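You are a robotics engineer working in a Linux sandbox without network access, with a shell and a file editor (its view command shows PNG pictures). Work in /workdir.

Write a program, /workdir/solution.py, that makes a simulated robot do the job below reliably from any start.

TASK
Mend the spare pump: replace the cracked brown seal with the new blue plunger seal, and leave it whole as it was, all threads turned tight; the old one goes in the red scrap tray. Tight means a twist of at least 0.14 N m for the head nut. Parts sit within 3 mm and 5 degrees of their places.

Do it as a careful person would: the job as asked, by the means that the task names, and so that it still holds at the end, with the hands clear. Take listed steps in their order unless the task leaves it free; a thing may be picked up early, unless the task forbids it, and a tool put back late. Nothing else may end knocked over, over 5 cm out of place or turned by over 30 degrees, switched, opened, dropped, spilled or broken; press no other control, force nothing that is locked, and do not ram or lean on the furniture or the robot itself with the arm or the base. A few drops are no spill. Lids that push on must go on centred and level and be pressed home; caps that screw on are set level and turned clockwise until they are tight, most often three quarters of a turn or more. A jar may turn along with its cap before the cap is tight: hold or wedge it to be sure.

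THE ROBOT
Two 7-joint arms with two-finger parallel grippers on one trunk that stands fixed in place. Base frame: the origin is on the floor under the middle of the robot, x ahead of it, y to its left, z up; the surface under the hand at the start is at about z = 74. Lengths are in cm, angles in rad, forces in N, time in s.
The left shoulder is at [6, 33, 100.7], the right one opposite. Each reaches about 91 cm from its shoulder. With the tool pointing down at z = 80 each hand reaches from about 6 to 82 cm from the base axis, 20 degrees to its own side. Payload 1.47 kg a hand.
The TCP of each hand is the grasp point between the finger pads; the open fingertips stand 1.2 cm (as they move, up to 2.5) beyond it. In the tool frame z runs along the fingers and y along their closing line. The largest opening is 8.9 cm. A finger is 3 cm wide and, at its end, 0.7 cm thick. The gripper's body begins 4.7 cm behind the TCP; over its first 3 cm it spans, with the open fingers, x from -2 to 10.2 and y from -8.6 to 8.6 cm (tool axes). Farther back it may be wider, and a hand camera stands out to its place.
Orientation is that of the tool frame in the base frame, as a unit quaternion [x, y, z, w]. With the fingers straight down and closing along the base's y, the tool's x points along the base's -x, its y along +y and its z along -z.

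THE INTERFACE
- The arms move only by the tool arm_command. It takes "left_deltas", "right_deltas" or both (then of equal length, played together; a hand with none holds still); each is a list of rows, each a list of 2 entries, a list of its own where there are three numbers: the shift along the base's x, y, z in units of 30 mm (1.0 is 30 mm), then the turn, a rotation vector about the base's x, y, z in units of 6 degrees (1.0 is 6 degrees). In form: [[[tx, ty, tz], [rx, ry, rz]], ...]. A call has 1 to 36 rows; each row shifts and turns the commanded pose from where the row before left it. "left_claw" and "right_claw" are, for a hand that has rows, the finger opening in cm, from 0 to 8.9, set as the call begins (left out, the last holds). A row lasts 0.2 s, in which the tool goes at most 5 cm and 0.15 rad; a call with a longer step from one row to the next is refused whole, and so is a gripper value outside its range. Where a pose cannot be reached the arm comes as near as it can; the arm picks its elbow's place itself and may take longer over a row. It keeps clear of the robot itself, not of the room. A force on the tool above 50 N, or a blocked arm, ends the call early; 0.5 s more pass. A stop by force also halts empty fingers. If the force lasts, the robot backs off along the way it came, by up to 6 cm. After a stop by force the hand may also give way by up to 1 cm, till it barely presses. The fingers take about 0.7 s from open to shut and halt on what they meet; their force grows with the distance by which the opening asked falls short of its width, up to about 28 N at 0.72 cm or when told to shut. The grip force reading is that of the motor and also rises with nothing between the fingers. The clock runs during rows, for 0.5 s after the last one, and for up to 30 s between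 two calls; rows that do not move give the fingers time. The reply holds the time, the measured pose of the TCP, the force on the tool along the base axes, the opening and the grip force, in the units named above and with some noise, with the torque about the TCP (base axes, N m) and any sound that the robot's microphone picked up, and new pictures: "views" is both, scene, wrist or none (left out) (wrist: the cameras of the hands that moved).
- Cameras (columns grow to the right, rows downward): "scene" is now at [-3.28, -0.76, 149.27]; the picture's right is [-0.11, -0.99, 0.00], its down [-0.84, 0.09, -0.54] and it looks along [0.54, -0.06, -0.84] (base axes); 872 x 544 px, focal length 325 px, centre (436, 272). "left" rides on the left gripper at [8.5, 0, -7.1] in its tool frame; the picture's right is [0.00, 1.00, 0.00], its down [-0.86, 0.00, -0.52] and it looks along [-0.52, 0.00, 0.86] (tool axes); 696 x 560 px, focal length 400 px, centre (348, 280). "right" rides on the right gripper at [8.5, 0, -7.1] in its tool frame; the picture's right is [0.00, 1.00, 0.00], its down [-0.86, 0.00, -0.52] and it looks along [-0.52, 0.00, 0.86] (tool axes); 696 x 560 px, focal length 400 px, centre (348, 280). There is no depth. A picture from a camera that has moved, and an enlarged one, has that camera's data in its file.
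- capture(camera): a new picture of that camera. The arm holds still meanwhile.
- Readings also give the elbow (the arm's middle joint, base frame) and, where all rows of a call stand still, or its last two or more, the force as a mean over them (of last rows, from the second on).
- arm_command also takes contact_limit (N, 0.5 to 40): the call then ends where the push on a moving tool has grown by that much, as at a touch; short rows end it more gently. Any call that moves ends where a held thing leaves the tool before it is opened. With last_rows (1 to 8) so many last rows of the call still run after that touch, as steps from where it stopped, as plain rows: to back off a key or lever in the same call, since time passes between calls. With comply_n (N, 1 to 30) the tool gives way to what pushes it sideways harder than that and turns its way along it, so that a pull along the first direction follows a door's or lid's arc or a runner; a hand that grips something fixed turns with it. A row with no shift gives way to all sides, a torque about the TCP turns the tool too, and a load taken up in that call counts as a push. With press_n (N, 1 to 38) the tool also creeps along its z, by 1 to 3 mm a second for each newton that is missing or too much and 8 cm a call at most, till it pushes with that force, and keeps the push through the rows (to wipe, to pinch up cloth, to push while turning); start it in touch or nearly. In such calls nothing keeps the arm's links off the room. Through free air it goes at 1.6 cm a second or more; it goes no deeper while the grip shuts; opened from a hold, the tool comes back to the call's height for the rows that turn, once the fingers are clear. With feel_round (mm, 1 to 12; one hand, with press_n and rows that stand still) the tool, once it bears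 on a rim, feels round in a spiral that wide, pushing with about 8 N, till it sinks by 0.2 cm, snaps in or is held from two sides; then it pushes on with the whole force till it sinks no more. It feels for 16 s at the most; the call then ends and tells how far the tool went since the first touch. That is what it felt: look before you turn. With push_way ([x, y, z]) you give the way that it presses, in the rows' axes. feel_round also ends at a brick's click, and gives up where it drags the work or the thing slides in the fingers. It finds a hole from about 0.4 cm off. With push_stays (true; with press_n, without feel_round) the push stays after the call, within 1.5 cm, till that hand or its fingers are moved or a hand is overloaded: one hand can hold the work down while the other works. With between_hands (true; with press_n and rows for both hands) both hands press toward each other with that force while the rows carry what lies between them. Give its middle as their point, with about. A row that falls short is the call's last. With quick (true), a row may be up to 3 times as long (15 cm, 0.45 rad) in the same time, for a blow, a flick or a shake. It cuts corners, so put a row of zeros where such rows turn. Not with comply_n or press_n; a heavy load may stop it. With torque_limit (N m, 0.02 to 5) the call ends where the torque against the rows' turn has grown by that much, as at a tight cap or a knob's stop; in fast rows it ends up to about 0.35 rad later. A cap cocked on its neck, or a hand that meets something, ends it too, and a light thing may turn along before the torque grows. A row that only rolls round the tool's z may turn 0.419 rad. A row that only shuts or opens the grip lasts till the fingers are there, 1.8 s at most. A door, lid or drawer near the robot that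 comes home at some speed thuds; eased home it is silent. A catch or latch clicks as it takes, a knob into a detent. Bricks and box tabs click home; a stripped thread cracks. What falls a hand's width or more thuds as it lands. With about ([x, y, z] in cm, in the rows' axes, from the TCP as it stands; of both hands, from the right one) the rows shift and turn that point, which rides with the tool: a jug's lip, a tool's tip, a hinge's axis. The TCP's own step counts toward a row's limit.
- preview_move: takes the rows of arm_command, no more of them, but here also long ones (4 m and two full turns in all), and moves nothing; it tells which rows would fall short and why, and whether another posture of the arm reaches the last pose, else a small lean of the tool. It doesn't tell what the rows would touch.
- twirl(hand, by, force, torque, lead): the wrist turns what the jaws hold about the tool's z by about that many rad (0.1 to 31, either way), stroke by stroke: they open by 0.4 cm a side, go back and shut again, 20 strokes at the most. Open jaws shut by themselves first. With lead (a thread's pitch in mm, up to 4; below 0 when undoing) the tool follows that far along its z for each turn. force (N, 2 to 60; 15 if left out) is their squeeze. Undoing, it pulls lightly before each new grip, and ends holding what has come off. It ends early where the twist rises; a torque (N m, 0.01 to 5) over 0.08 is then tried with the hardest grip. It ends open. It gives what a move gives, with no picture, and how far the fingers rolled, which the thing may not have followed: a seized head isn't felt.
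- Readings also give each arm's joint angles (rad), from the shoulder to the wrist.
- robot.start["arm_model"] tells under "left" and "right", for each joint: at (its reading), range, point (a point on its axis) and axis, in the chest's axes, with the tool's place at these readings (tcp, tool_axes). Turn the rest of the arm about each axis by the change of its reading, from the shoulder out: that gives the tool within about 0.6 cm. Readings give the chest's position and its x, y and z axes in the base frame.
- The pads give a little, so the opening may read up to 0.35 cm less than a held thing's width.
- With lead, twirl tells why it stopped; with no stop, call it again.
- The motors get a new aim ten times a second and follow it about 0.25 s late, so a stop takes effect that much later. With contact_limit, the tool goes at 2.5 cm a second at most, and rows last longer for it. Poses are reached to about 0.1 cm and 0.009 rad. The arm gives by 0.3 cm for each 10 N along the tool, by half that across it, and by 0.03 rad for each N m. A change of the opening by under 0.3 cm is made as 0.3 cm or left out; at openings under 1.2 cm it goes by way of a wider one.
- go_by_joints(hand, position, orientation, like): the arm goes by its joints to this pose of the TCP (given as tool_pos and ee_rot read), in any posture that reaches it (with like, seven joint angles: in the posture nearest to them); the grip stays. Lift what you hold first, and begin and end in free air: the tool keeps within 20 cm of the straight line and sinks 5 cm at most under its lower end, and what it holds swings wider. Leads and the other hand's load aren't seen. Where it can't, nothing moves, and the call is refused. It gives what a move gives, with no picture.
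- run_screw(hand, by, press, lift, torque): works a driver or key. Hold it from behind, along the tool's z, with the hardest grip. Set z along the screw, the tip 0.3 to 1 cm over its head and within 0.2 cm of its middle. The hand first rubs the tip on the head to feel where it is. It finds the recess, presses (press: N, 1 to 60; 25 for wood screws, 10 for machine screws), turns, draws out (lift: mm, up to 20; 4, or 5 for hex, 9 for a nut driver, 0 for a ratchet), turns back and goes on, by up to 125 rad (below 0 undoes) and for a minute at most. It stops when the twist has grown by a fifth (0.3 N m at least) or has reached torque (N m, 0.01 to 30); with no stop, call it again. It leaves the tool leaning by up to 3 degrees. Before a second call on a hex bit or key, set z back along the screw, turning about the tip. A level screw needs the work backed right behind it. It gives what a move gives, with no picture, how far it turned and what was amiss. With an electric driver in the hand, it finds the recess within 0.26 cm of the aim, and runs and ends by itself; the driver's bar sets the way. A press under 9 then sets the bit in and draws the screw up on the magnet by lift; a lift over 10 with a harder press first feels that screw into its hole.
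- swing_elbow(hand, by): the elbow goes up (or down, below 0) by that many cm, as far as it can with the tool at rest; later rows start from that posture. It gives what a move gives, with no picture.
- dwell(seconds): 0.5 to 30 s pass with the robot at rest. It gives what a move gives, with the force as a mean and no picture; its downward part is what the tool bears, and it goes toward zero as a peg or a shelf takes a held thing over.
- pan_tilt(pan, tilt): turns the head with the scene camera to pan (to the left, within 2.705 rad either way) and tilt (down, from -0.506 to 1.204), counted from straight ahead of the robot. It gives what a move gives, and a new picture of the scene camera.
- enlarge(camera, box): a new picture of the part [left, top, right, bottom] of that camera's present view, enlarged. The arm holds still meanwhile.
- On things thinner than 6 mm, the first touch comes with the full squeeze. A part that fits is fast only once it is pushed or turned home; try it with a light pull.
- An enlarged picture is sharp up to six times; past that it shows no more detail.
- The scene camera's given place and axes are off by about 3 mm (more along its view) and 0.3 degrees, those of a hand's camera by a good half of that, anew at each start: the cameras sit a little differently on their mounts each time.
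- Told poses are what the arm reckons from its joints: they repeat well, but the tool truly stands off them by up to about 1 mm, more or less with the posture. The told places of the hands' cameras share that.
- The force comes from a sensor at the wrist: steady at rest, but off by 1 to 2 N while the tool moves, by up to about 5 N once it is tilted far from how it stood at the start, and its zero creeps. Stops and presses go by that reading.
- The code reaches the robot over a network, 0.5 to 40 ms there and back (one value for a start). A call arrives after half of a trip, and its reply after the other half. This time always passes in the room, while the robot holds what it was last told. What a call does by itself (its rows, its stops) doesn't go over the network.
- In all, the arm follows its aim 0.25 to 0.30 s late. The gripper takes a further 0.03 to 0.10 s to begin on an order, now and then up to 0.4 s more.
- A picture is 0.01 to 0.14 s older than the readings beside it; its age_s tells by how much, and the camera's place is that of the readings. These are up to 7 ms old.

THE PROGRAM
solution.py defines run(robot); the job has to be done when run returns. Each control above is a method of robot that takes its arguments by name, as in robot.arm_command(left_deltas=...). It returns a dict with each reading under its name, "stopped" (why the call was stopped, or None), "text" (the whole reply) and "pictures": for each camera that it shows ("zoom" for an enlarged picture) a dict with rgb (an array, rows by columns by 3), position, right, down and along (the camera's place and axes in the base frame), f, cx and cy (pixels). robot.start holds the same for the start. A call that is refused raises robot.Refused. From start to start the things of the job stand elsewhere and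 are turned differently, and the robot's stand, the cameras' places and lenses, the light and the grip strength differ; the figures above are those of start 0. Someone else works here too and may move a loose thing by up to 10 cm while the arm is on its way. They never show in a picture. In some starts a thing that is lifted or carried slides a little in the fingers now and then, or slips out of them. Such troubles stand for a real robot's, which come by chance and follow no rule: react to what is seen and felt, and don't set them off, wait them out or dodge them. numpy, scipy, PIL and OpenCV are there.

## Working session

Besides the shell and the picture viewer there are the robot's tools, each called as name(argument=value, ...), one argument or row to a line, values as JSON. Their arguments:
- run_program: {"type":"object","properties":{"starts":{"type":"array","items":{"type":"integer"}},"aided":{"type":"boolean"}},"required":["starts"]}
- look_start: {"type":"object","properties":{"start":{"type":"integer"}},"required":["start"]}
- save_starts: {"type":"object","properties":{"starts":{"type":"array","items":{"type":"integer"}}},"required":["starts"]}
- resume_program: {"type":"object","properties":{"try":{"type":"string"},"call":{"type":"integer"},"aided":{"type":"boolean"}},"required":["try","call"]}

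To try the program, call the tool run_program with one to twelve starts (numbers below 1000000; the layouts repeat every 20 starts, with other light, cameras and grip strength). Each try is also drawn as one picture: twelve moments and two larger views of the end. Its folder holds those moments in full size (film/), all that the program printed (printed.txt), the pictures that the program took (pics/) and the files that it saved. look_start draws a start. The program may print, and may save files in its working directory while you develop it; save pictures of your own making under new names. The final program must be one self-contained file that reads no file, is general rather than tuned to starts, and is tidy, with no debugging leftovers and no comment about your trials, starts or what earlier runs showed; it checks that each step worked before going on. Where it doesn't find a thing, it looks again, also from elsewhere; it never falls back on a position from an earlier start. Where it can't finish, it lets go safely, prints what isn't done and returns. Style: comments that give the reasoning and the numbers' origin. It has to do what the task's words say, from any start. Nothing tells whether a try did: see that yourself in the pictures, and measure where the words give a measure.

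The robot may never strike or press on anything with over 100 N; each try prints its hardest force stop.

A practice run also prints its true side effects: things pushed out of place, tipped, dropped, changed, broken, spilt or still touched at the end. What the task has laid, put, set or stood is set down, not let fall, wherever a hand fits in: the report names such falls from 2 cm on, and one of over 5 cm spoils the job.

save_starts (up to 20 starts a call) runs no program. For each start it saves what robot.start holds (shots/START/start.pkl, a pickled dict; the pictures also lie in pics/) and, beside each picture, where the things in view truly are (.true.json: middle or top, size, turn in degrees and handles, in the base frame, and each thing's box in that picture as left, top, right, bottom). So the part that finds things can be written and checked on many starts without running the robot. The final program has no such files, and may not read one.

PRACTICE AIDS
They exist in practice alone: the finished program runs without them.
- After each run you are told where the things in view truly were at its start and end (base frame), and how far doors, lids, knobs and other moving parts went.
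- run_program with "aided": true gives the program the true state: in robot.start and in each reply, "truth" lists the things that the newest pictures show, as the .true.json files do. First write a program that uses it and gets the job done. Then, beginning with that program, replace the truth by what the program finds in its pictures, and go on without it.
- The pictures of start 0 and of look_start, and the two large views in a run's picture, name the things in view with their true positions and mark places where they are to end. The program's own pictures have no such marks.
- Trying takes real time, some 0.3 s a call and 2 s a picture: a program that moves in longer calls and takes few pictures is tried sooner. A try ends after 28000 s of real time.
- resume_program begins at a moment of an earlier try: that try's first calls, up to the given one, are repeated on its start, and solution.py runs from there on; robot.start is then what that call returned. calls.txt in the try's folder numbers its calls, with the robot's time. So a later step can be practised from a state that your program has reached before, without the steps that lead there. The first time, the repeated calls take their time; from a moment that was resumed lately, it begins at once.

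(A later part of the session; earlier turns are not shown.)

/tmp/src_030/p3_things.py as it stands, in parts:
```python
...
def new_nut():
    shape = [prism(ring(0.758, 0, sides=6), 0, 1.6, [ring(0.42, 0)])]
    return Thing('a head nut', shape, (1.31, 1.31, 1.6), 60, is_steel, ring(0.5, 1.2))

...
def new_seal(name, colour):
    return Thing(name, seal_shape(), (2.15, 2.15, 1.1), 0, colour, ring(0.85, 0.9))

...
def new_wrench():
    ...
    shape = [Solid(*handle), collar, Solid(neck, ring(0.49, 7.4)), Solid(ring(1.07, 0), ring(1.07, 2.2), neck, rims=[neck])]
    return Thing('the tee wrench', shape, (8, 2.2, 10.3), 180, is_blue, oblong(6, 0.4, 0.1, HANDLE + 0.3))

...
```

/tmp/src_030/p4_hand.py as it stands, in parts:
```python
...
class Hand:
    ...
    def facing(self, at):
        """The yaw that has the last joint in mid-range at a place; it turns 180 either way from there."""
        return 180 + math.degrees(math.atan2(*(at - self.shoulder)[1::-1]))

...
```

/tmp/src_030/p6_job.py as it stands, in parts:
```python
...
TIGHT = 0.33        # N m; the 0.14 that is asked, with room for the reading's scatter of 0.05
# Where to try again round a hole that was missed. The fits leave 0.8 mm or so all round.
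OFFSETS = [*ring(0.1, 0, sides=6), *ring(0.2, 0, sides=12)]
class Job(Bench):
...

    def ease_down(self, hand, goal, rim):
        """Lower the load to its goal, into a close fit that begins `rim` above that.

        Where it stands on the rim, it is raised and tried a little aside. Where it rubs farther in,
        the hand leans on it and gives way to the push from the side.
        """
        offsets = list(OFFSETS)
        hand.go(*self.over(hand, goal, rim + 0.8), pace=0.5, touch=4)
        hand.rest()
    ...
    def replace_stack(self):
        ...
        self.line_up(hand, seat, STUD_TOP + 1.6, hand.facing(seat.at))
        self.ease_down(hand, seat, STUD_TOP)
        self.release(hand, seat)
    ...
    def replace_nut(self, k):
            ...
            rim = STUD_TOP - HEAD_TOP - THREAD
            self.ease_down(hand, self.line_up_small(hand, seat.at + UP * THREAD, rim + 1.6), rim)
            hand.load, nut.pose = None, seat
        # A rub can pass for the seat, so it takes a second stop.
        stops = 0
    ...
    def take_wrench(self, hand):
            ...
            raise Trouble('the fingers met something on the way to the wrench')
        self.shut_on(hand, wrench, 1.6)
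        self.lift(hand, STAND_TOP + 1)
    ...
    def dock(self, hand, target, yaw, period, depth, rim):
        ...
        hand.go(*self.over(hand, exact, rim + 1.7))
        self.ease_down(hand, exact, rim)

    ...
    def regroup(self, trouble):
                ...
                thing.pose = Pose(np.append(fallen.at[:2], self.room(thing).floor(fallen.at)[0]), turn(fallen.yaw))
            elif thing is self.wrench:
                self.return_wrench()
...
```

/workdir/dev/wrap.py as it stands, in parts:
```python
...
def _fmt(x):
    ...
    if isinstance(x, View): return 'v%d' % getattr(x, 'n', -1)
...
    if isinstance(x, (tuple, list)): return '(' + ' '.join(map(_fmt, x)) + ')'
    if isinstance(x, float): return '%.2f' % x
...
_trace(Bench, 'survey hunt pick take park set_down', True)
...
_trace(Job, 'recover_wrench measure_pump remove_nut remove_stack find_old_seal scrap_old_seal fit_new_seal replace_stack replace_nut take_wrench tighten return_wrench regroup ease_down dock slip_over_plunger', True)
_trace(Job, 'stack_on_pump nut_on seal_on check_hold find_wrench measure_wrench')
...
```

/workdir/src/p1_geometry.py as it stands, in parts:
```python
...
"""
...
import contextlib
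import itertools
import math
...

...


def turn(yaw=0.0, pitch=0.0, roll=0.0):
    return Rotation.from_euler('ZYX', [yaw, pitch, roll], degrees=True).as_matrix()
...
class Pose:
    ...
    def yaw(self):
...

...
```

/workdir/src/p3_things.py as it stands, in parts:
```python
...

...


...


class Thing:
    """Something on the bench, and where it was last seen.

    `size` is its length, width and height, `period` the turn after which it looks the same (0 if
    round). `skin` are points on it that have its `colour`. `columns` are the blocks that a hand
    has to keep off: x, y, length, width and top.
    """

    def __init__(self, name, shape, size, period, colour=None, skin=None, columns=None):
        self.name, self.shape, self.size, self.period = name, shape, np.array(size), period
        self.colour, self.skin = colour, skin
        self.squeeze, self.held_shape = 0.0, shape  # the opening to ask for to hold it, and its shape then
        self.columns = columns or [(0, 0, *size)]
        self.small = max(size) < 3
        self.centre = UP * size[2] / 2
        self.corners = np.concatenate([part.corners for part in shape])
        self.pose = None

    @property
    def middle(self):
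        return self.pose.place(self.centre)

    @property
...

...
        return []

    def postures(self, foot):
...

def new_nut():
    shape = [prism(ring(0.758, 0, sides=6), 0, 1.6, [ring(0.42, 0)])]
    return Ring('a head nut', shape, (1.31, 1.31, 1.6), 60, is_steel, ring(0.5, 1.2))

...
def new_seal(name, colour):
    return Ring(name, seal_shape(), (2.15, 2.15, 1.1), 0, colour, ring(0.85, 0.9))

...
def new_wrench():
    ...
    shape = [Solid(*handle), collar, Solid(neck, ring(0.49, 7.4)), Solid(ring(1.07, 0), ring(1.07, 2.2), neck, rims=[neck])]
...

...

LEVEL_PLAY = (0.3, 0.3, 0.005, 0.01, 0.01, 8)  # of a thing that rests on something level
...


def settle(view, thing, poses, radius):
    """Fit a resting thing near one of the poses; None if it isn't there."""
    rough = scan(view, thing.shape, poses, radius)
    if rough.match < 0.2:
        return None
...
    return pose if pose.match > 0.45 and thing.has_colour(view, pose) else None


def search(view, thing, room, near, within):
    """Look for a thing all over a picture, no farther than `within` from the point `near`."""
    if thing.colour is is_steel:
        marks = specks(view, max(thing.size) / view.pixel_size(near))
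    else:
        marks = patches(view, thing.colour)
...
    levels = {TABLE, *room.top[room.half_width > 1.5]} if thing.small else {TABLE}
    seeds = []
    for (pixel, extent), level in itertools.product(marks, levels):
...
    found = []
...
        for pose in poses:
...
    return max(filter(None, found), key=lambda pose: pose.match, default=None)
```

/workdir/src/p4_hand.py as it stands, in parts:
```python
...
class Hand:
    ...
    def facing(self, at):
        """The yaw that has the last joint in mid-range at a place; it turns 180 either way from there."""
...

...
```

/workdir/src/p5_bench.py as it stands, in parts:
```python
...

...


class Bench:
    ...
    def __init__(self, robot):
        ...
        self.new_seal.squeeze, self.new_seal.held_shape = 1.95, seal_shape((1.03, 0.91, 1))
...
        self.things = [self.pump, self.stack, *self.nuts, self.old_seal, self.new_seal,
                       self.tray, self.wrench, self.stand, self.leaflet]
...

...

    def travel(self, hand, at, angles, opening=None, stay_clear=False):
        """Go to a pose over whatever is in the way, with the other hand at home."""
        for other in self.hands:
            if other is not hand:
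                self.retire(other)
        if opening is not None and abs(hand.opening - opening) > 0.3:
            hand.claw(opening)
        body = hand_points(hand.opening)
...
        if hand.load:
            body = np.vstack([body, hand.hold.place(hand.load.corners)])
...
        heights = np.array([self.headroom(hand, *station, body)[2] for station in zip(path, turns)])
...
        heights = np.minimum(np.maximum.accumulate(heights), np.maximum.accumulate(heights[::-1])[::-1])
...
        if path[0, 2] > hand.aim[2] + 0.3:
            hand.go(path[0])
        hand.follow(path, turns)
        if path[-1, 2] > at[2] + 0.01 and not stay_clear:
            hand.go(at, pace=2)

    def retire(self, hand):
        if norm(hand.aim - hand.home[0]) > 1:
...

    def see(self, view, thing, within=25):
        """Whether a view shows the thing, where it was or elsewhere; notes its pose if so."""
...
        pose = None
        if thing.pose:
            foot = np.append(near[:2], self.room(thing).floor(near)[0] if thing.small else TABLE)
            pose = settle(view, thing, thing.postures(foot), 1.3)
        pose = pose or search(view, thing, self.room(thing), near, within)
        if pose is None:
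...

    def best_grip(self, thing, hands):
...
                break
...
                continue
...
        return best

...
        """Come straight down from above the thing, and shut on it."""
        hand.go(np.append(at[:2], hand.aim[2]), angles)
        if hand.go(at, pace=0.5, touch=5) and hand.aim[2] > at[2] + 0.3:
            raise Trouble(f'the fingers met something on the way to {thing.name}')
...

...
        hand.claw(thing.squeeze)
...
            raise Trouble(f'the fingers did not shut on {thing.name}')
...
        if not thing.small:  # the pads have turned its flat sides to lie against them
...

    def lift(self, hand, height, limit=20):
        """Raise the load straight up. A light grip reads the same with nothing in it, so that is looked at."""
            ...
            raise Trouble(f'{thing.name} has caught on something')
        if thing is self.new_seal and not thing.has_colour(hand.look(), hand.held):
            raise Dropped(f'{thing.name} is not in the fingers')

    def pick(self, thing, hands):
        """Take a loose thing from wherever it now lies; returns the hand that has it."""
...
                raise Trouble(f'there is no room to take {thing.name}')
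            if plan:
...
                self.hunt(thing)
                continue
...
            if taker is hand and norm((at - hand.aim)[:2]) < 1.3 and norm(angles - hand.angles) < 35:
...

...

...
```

```bash
cd /workdir
cp -r src /tmp/src_030; cat > /tmp/e.py <<'E'
exec(open('/workdir/dev/ed.py').read())
sub('g','import contextlib\n','import collections\nimport contextlib\n')
sub('g','''def turn(yaw=0.0''','''def heading(way):
    return math.degrees(math.atan2(way[1], way[0]))


def turn(yaw=0.0''')
sub('g','return math.degrees(math.atan2(self.R[1, 0], self.R[0, 0]))','return heading(self.R[:, 0])')
sub('h','return 180 + math.degrees(math.atan2(*(at - self.shoulder)[1::-1]))','return 180 + heading(at - self.shoulder)')
between('t','class Thing:','def new_nut','''# A way to take a thing: a point of it, its width there, the hand's yaw and lean, how far off the
# pads' middle (toward the camera) the point comes, and how unwelcome that way is.
Grip = collections.namedtuple('Grip', 'point width yaw lean edge cost', defaults=(0, 0, 0))


def with_makeshifts(grips):
    """Add leaning and off-centre grips, which reach a part that has fallen next to a wall."""
    return grips + [grip._replace(lean=lean, edge=edge, cost=grip.cost + 1.5 + abs(lean) / 50 + abs(edge) / 2)
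                    for grip in grips for lean in (0, 8, -8, 16, -16, 25, -25) for edge in (0, 0.7, -0.7, 1.2, -1.2)]


class Thing:
    """Something on the bench, and where it was last seen.

    `size` is its length, width and height, `period` the turn after which it looks the same (0 if
    round). `skin` are points on it that have its `colour`. `columns` are the blocks that a hand
    has to keep off: x, y, length, width and top.
    """

    def __init__(self, name, shape, size, period, colour=None, skin=None, columns=None):
        self.name, self.shape, self.size, self.period = name, shape, np.array(size), period
        self.colour, self.skin = colour, skin
        self.squeeze, self.held_shape = 0.0, shape  # the opening to ask for to hold it, and its shape then
        self.columns = columns or [(0, 0, *size)]
        self.small = max(size) < 3
        self.centre = UP * size[2] / 2
        self.corners = np.concatenate([part.corners for part in shape])
        self.pose = None

    @property
    def middle(self):
        return self.pose.place(self.centre)

    @property
    def lying(self):
        return self.pose.tilt > 45

    def fallen_attitudes(self):
        return []

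    def postures(self, foot):
        """The ways it can rest with its skin over a point. The steps move its ends by a few pixels."""
        attitudes = [turn(yaw) for yaw in np.arange(0, self.period or 1, min(15, 60 / self.size[0]))]
        if self.pose:  # at the start all things stand upright
            attitudes += self.fallen_attitudes()
        return [Pose(foot - np.append((R @ self.skin.mean(0))[:2], (self.corners @ R[2]).min()), R) for R in attitudes]

    def grips(self):
        """Across its width; high enough to keep the fingertips 7 mm off what it stands on."""
        return [Grip(self.pose.place(UP * 1.45), self.size[1], self.pose.yaw + about) for about in (0, 180)]

    def would_stand(self, pose):
        """Whether it ends upright if it is let go in that attitude."""
        return pose.R[2, 2] > math.cos(math.radians(4))

    def has_colour(self, view, pose):
        if self.colour is None:
            return True
        skin = pose.place(self.skin)
        rgb = sample(view.smooth, view.project(skin[view.shows(skin)]))
        return len(rgb) > 0 and np.mean(self.colour(*view.shares(rgb))) > 0.5


class Ring(Thing):
    """A nut or a seal: small, and alike at both ends."""

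    def fallen_attitudes(self):
        return [turn(yaw, 90) for yaw in range(0, 180, 15)]

    def grips(self):
        middle, (_, width, height) = self.middle, self.size
        if self.lying:
            # Best across its axis, by the corner of the fingers that is lowest when it is stood up.
            axis = heading(self.pose.R[:, 2])
            return with_makeshifts([Grip(middle, width, axis + about, edge=-0.7) for about in (0, 180)]
                                   + [Grip(middle, height, axis + about, cost=1.5) for about in (90, 270)])
        # The jaws turn a nut that they meet a little off its flats.
        turns = [(about, abs(wrap(about - 30, self.period or 15))) for about in range(0, 360, 15)]
        return with_makeshifts([Grip(middle, width, self.pose.yaw + about, cost=off / 10) for about, off in turns if off < 20])

    def would_stand(self, pose):
        return pose.tilt < 30


class Wrench(Thing):
    def fallen_attitudes(self):
        """Flat on the table, or with one end up on a rim."""
        return [turn(yaw, 0, 90 + slope) for yaw in range(0, 360, 6) for slope in (-15, 0, 15)]

    def grips(self):
        """Of the fallen wrench. The first one lets the hand stand it up; the others just get it out."""
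        place, shaft = self.pose.place, heading(-self.pose.R[:, 2])
        grips = [Grip(place(UP * 6), 1.0, shaft, lean=25, edge=0.7)]
        for about in (0, 180):
            grips += [Grip(place(UP * z), width, shaft + about, cost=2) for z, width in ((5.3, 1.0), (1.1, 2.14))]
            grips += [Grip(place([x, 0, HANDLE]), 1.75, self.pose.yaw + about, cost=2) for x in (-2.8, 2.8)]
        return with_makeshifts(grips)


''')
sub('t',"return Thing('a head nut'","return Ring('a head nut'")
sub('t',"return Thing(name, seal_shape()","return Ring(name, seal_shape()")
sub('t',"return Thing('the tee wrench', shape, (8, 2.2, 10.3), 180, is_blue, oblong(6, 0.4, 0.1, HANDLE + 0.3))","return Wrench('the tee wrench', shape, (8, 2.2, 10.3), 180, is_blue, oblong(6, 0.4, 0.1, HANDLE))")
between('t','LEVEL_PLAY = ',None,'''LEVEL_PLAY = (0.3, 0.3, 0.005, 0.01, 0.01, 8)  # of a thing that rests on something level
LOOSE_PLAY = (0.3, 0.3, 0.2, 3, 3, 8)          # of a long one that has fallen, perhaps across something


def settle(view, thing, poses, radius):
    """Fit a resting thing near one of the poses; None if it isn't there."""
    rough = scan(view, thing.shape, poses, radius)
    if rough.match < 0.2:
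        return None
    play = LOOSE_PLAY if rough.tilt > 45 and not thing.small else LEVEL_PLAY
    pose = fit(view, thing.shape, rough, play, pivot=rough.place(thing.centre))
    return pose if pose.match > 0.45 and thing.has_colour(view, pose) else None


def search(view, thing, room, near, within):
    """Look for a thing all over a picture, no farther than `within` from the point `near`."""
    if thing.colour is is_steel:
        marks = specks(view, max(thing.size) / view.pixel_size(near))
    else:
        marks = patches(view, thing.colour)
    skin = thing.skin.mean(0)
    levels = {TABLE, *room.top[room.half_width > 1.5]} if thing.small else {TABLE}
    seeds = []
    for (pixel, extent), level in itertools.product(marks, levels):
        spot = view.on_level(pixel, level + skin[2])
        if norm((spot - near)[:2]) < within and 0.4 < extent * view.pixel_size(spot) / max(thing.size) < 2:
            if not thing.small or (room.floor(spot)[0] == level and not room.hides(spot, view.camera.at)):
                seeds.append((norm((spot - near)[:2]), pixel, level))
    found = []
    for _, pixel, level in sorted(seeds, key=lambda seed: seed[0])[:25]:
        poses = thing.postures(UP * level)
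        for pose in poses:
            pose.at += view.on_level(pixel, pose.place(skin)[2]) - pose.place(skin)
        found.append(settle(view, thing, poses, max(0.9, thing.size[0] / 5)))
    return max(filter(None, found), key=lambda pose: pose.match, default=None)


''')
# ---- bench
sub('b','''        self.things = [self.pump''','''        # 7 mm under the case's width gives the full grip, yet cannot close on the narrower head alone.
        self.stack.squeeze = 3.5
        self.things = [self.pump''')
sub('b','''        if thing.squeeze and not thing.has_colour''','''        if thing is self.new_seal and not thing.has_colour''')
between('b','    def travel(','    def retire','''    def route(self, hand, at):
        """41 points on the way to a place. A load goes round by the front rather than along over the
        pump, where a fallen part would be hard to get back."""
        pump, corners = self.pump.pose, [hand.aim, at]
        if hand.load and hand.load is not self.stack:
            ends = pump.local(corners)
            over = np.mean(Room([self.pump]).floor(np.linspace(*corners, 41)) > TABLE) * norm((at - hand.aim)[:2])
            if over > 15 and ends[:, 1].max() < 6.5:
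                corners[1:1] = pump.place([[x, min(y, -13), z] for x, y, z in ends])
        marks = np.cumsum([0, *norm(np.diff(corners, axis=0)[:, :2], axis=1) + 1e-3])
        return np.column_stack([np.interp(np.linspace(0, marks[-1], 41), marks, column) for column in np.transpose(corners)])

    def travel(self, hand, at, angles, opening=None, stay_clear=False):
        """Go to a pose over whatever is in the way, with the other hand at home."""
        for other in self.hands:
            if other is not hand:
                self.retire(other)
        if opening is not None and abs(hand.opening - opening) > 0.3:
            hand.claw(opening)
        body = hand_points(hand.opening)
        path, turns = self.route(hand, at), np.linspace(hand.angles, angles, 41)
        if hand.load:
            body = np.vstack([body, hand.hold.place(hand.load.corners)])
            path[1:-1, 2] = TABLE
        heights = np.array([self.headroom(hand, *station, body)[2] for station in zip(path, turns)])
        # One hump at most, with slopes, so that the lagging arm doesn't cut its corners by much.
        heights = np.minimum(np.maximum.accumulate(heights), np.maximum.accumulate(heights[::-1])[::-1])
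        way = np.cumsum([0, *norm(np.diff(path[:, :2], axis=0), axis=1) + 0.15 * norm(turns[1] - turns[0])])
        path[:, 2] = (heights - (4 if hand.load else 1.5) * abs(way - way[:, None])).max(1)
        if path[0, 2] > hand.aim[2] + 0.3:
            hand.go(path[0])
        hand.follow(path, turns)
        if path[-1, 2] > at[2] + 0.01 and not stay_clear:
            hand.go(at, pace=2)

''')
between('b','    def see(self','        pose = pose or search','''    def see(self, view, thing, within=25):
        """Whether a view shows the thing, where it was or elsewhere; notes its pose if so."""
        near = thing.pose.place(thing.skin.mean(0)) if thing.pose else self.pump.pose.at
        pose = None
        if thing.pose:
            foot = np.append(near[:2], self.room(thing).floor(near)[0] if thing.small else TABLE)
            pose = settle(view, thing, thing.postures(foot), 1.3)
''')
between('b','    def best_grip','    def lift','''    def best_grip(self, thing, hands):
        """The hand, the grip, and the TCP and angles for it that have the most room; None if none has any."""
        room, level = self.room(thing), thing.pose.place(thing.corners)[:, 2].min()
        options = []
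        for hand, grip in itertools.product(hands, thing.grips()):
            facing = hand.facing(grip.point)
            yaw = facing + wrap(grip.yaw - facing)
            if abs(yaw - facing) < 145:
                turning = abs(yaw - hand.angles[0]) / 600 + abs(yaw - facing) / 900
                options.append((grip.cost + turning + hands.index(hand), hand, grip, np.array([yaw, grip.lean, 0])))
        best, merit = None, -math.inf
        for cost, hand, grip, angles in sorted(options, key=lambda option: option[0]):
            if 1.5 - cost < merit:
                break
            R, tip = attitude(angles), fingertips(grip.width)
            # The lowest corner of the pads goes 7.5 mm under the point, but stays 2.3 mm off the floor.
            corner = np.array([math.copysign(1.5, grip.lean), 0, tip])
            rise = grip.point[2] - max(level + 0.23, grip.point[2] - 0.75)
            depth = (rise - (1.5 - grip.edge * np.sign(grip.lean)) * abs(R[2, 0])) / -R[2, 2]
            at = grip.point - R @ [grip.edge, 0, tip - depth]
            if depth < (0.15 if thing.lying else 0.6 - thing.size[2] / 2) or hand.slack(at + UP * HOVER, angles) < 0.7:
                continue
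            gap = room.gap(hand_points(grip.width + 1.8) @ R.T + at, level)
            if gap > 0.15 and min(gap, 1.5) - cost > merit:
                best, merit = (hand, grip, at, angles), min(gap, 1.5) - cost
        return best

    def grasp(self, hand, thing, at, angles, grip=None):
        """Come straight down from above the thing, and shut on it."""
        hand.go(np.append(at[:2], hand.aim[2]), angles)
        if hand.go(at, pace=0.5, touch=5) and hand.aim[2] > at[2] + 0.3:
            raise Trouble(f'the fingers met something on the way to {thing.name}')
        self.shut_on(hand, thing, *(grip[:2] if grip else (thing.middle, thing.size[1])))

    def shut_on(self, hand, thing, point, width):
        hand.claw(thing.squeeze)
        if not -0.45 < hand.opening - width < 0.35:
            raise Trouble(f'the fingers did not shut on {thing.name}')
        hold, point = hand.tool.relative(thing.pose), thing.pose.local(point)
        if not thing.small:  # the pads have turned its flat sides to lie against them
            side = hold.R[:, abs(hold.R[1]).argmax()]
            hold.R = Rotation.from_rotvec(np.cross(side * np.sign(side[1]), [0, 1, 0])).as_matrix() @ hold.R
        hold.at[1] -= hold.place(point)[1]  # and the jaws have centred it
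        hand.load, hand.hold = thing, hold

''')
sub('b','''            corner = np.array([math.copysign(1.5, grip.lean), 0, tip])
''','')
between('b','    def pick(','    # ----- setting down','''    def pick(self, thing, hands):
        """Take a loose thing from wherever it now lies; returns the hand that has it."""
        for attempt in range(6):
            plan = self.best_grip(thing, hands)
            if plan is None and attempt:
                raise Trouble(f'there is no room to take {thing.name}')
            if plan:
                hand, grip, at, angles = plan
                self.travel(hand, at + UP * HOVER, angles, grip.width + 1.8, stay_clear=True)
            if not (plan and self.see(hand.look(), thing)):
                self.hunt(thing)
                continue
            taker, grip, at, angles = self.best_grip(thing, hands) or [None] * 4
            if taker is hand and norm((at - hand.aim)[:2]) < 1.3 and norm(angles - hand.angles) < 35:
                if abs(hand.opening - grip.width - 1.8) > 0.3:
                    hand.claw(grip.width + 1.8)
                self.grasp(hand, thing, at, angles, grip)
                self.lift(hand, 1.5)
                return hand, grip
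        raise Trouble(f'{thing.name} could not be taken')

    def take(self, thing, *places):
        """Take a thing upright and squarely, in a hand that reaches the places.

        Where the first grip cannot be such a one, the thing is set down in the open and taken again.
        """
        able = [hand for hand in self.hands if hand.reaches(*places)]
        for _ in range(4):
            hand, grip = self.pick(thing, able + [hand for hand in self.hands if hand not in able])
            if hand in able and grip.cost == 0 and not thing.lying:
                return hand
            self.park(hand, hand if hand in able else self.hand_for(*places))
        raise Trouble(f'{thing.name} could not be taken squarely')

''')
between('b','    def set_down',None,'''    def set_down(self, hand, spot, angles):
        thing, at = hand.load, self.resting_place(hand, spot, angles)
        self.travel(hand, at + UP * 1.8, angles)
        hand.go(at - UP * 0.6, pace=0.15, touch=6 if thing is self.stack else 3)
        self.release(hand, hand.held)
        hand.shift(-HOVER * attitude(angles)[:, 2])

    def release(self, hand, pose):
        thing, hand.load = hand.load, None
        thing.pose = pose
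        hand.claw(hand.opening + 1.6)

    def can_stand_up(self, hand):
        """Whether leaning the hand back as far as it goes near the table would leave the load upright."""
        leant = Pose(ORIGIN, attitude([0, LEAN_BACK, 0]))
        held = leant.carrying(hand.hold)
        fingers, foot = leant.place(hand_points(hand.opening))[:, 2].min(), held.place(hand.load.corners)[:, 2].min()
        return hand.load.would_stand(held) and fingers > foot - 0.3

    def open_spots(self, thing, near):
        """Places on the table with room about them, nearest first. Its front edge is 28 cm from the pump."""
        room, pump = self.room(), self.pump.pose
        spots = np.array([[x, y, 0] for x in range(-36, 49, 3) for y in range(-21, 1, 3)])
        if thing is not self.stack:  # the strip off the pump's open end is kept for that
            spots = spots[(spots[:, 1] < -7) | (spots[:, 0] > 0)]
        spots = [spot for spot in pump.place(spots) if room.gap(spot[None], TABLE) > 5.5]
        if thing is self.wrench:  # the leaning hand that takes it again needs this much beside anything tall
            spots = [spot for spot in spots if room.gap(spot[None], TABLE + 5) > 14]
        return sorted(spots, key=lambda spot: norm((spot - near)[:2]) + 0.5 * pump.local(spot)[0] * (thing is self.stack))

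    def park(self, hand, taker=None):
        """Set the load down on the nearest open spot in the taker's reach; upright, if the grip allows."""
        thing, room, stand_up = hand.load, self.room(), self.can_stand_up(hand)
        body = np.vstack([hand_points(hand.opening + 1.8), hand.hold.place(thing.corners)])
        for spot in self.open_spots(thing, hand.aim):
            if not (taker or hand).reaches(spot + UP * 10):
                continue
            facing = hand.facing(spot)
            handy = facing if stand_up else np.clip(hand.angles[0], facing - 90, facing + 90)
            if hand.held.tilt > 45 and not stand_up:  # across the arm, where the better grip is easy
                handy = facing + wrap(hand.angles[0] - heading(hand.held.R[:, 2]) + 90, 180)
            for yaw in handy + np.array([0, 20, -20, 40, -40]):
                angles = np.array([yaw, LEAN_BACK if stand_up else hand.angles[1], 0])
                at = self.resting_place(hand, spot, angles)
                if hand.slack(at + UP * HOVER, angles) > 1 and room.gap(body @ attitude(angles).T + at, TABLE) > 2.5:
                    return self.set_down(hand, spot, angles)
        raise Trouble(f'there is no room to set {thing.name} down')


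''')
sub('b','''HOVER = 6.5  # over a grip; the fingertips then clear every loose thing, wherever it has been moved
''','''HOVER = 6.5      # over a grip; the fingertips then clear every loose thing, wherever it has been moved
LEAN_BACK = -65  # any farther, and the gripper's body would meet the table
''')
# ---- job
between('j','# Where to try again round','\n\nclass Job','')
sub('j','''    def ease_down(self, hand, goal, rim):
        """Lower the load to its goal, into a close fit that begins `rim` above that.

        Where it stands on the rim, it is raised and tried a little aside. Where it rubs farther in,
        the hand leans on it and gives way to the push from the side.
        """
        offsets = list(OFFSETS)
''','''    def ease_down(self, hand, goal, rim, play):
        """Lower the load to its goal, into a fit that begins `rim` above that and leaves `play` all round.

        Where it stands on the rim, it is raised and tried a little aside, in a sunflower's pattern
        that leaves no gap as wide as the play. Where it rubs farther in, the hand leans on it and
        gives way to the push from the side.
        """
        offsets = [turn(137.5 * k) @ [0.7 * play * math.sqrt(k), 0, 0] for k in range(1, 36)]
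''')
sub('j','self.ease_down(hand, seat, STUD_TOP)','self.ease_down(hand, seat, STUD_TOP, 0.08)')
sub('j','rim + 1.6), rim)','rim + 1.6), rim, 0.07)')
sub('j','self.ease_down(hand, exact, rim)','self.ease_down(hand, exact, rim, 0.05)')
between('j','        # A rub can pass for the seat','        hand.claw(3)\n        hand.shift(UP * 3.5','''        for _ in range(5):
            if hand.twirl(by=31, lead=PITCH, torque=FINGER_TIGHT):
                hand.twirl(by=7, lead=PITCH, torque=1.5 * FINGER_TIGHT)  # in case a rub passed for the seat
                break
''')
sub('j','''        if not self.find_wrench(hand):
            raise Trouble('the wrench is not in its stand')
''','''        if not self.find_wrench(hand):
            self.recover_wrench(hand)
''')
sub('j','self.shut_on(hand, wrench, 1.6)','self.shut_on(hand, wrench, wrench.pose.place(UP * HANDLE), 1.6)')
sub('j','''    def take_wrench(self''','''    def recover_wrench(self, hand):
        """After a fall, find the wrench and stand it on its socket where that hand can take it."""
        for _ in range(4):
            self.hunt(self.wrench)
            if not self.wrench.lying:
                return
            self.park(self.pick(self.wrench, self.hands[::-1])[0], hand)
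        raise Trouble('the fallen wrench could not be stood up')

    def take_wrench(self''')
between('j','    def return_wrench','    # ----- all of it','''    def return_wrench(self):
        hand = self.hands[1]
        if hand.load is None:
            if self.find_wrench(hand):
                return
            self.take_wrench(hand)
        self.dock(hand, self.stand, self.stand.pose.yaw, 180, STAND_FLOOR, STAND_TOP - STAND_FLOOR)
        self.release(hand, hand.held)
        hand.shift(-5 * attitude(hand.angles)[:, 2], pace=1)
        if not self.find_wrench(hand):
            raise Trouble('the wrench is not back in its stand')

''')
sub('j','elif thing is self.wrench:','elif thing is self.wrench and hand.held.tilt < 20:')
sub('w',"_trace(Job, 'measure_pump ","_trace(Job, 'recover_wrench measure_pump ")
sub('w',"    if isinstance(x, (tuple, list))","    if isinstance(x, np.ndarray): return str(x)\n    if isinstance(x, (tuple, list))")
sub('w',"_trace(Bench, 'see shut_on')","_trace(Bench, 'see shut_on best_grip')")
E
python3 /tmp/e.py; dev/mk.sh; sed -n 1,12p src/p6_job.py; tail -5 src/p3_things.py; head -5 src/p4_hand.py
```

```text
1697 solution.py
# ----------------------------------------------------------------------------------- the job

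FINGER_TIGHT = 0.1  # N m; the fingers slip on a nut from 0.13 N m on, short of what is asked
TIGHT = 0.33        # N m; the 0.14 that is asked, with room for the reading's scatter of 0.05


class Job(Bench):
    """The repair, step by step. Each step begins by looking, so that it can be tried again."""

    def __init__(self, robot):
        super().__init__(robot)
        self.studs = self.plunger = None  # the nuts' seats, and the old seal's x on the pump
            pose.at += view.on_level(pixel, pose.place(skin)[2]) - pose.place(skin)
        found.append(settle(view, thing, poses, max(0.9, thing.size[0] / 5)))
    return max(filter(None, found), key=lambda pose: pose.match, default=None)


# --------------------------------------------------------------------------------- the hands

STILL = [[0, 0, 0], [0, 0, 0]]
WIDE = 8.9
```

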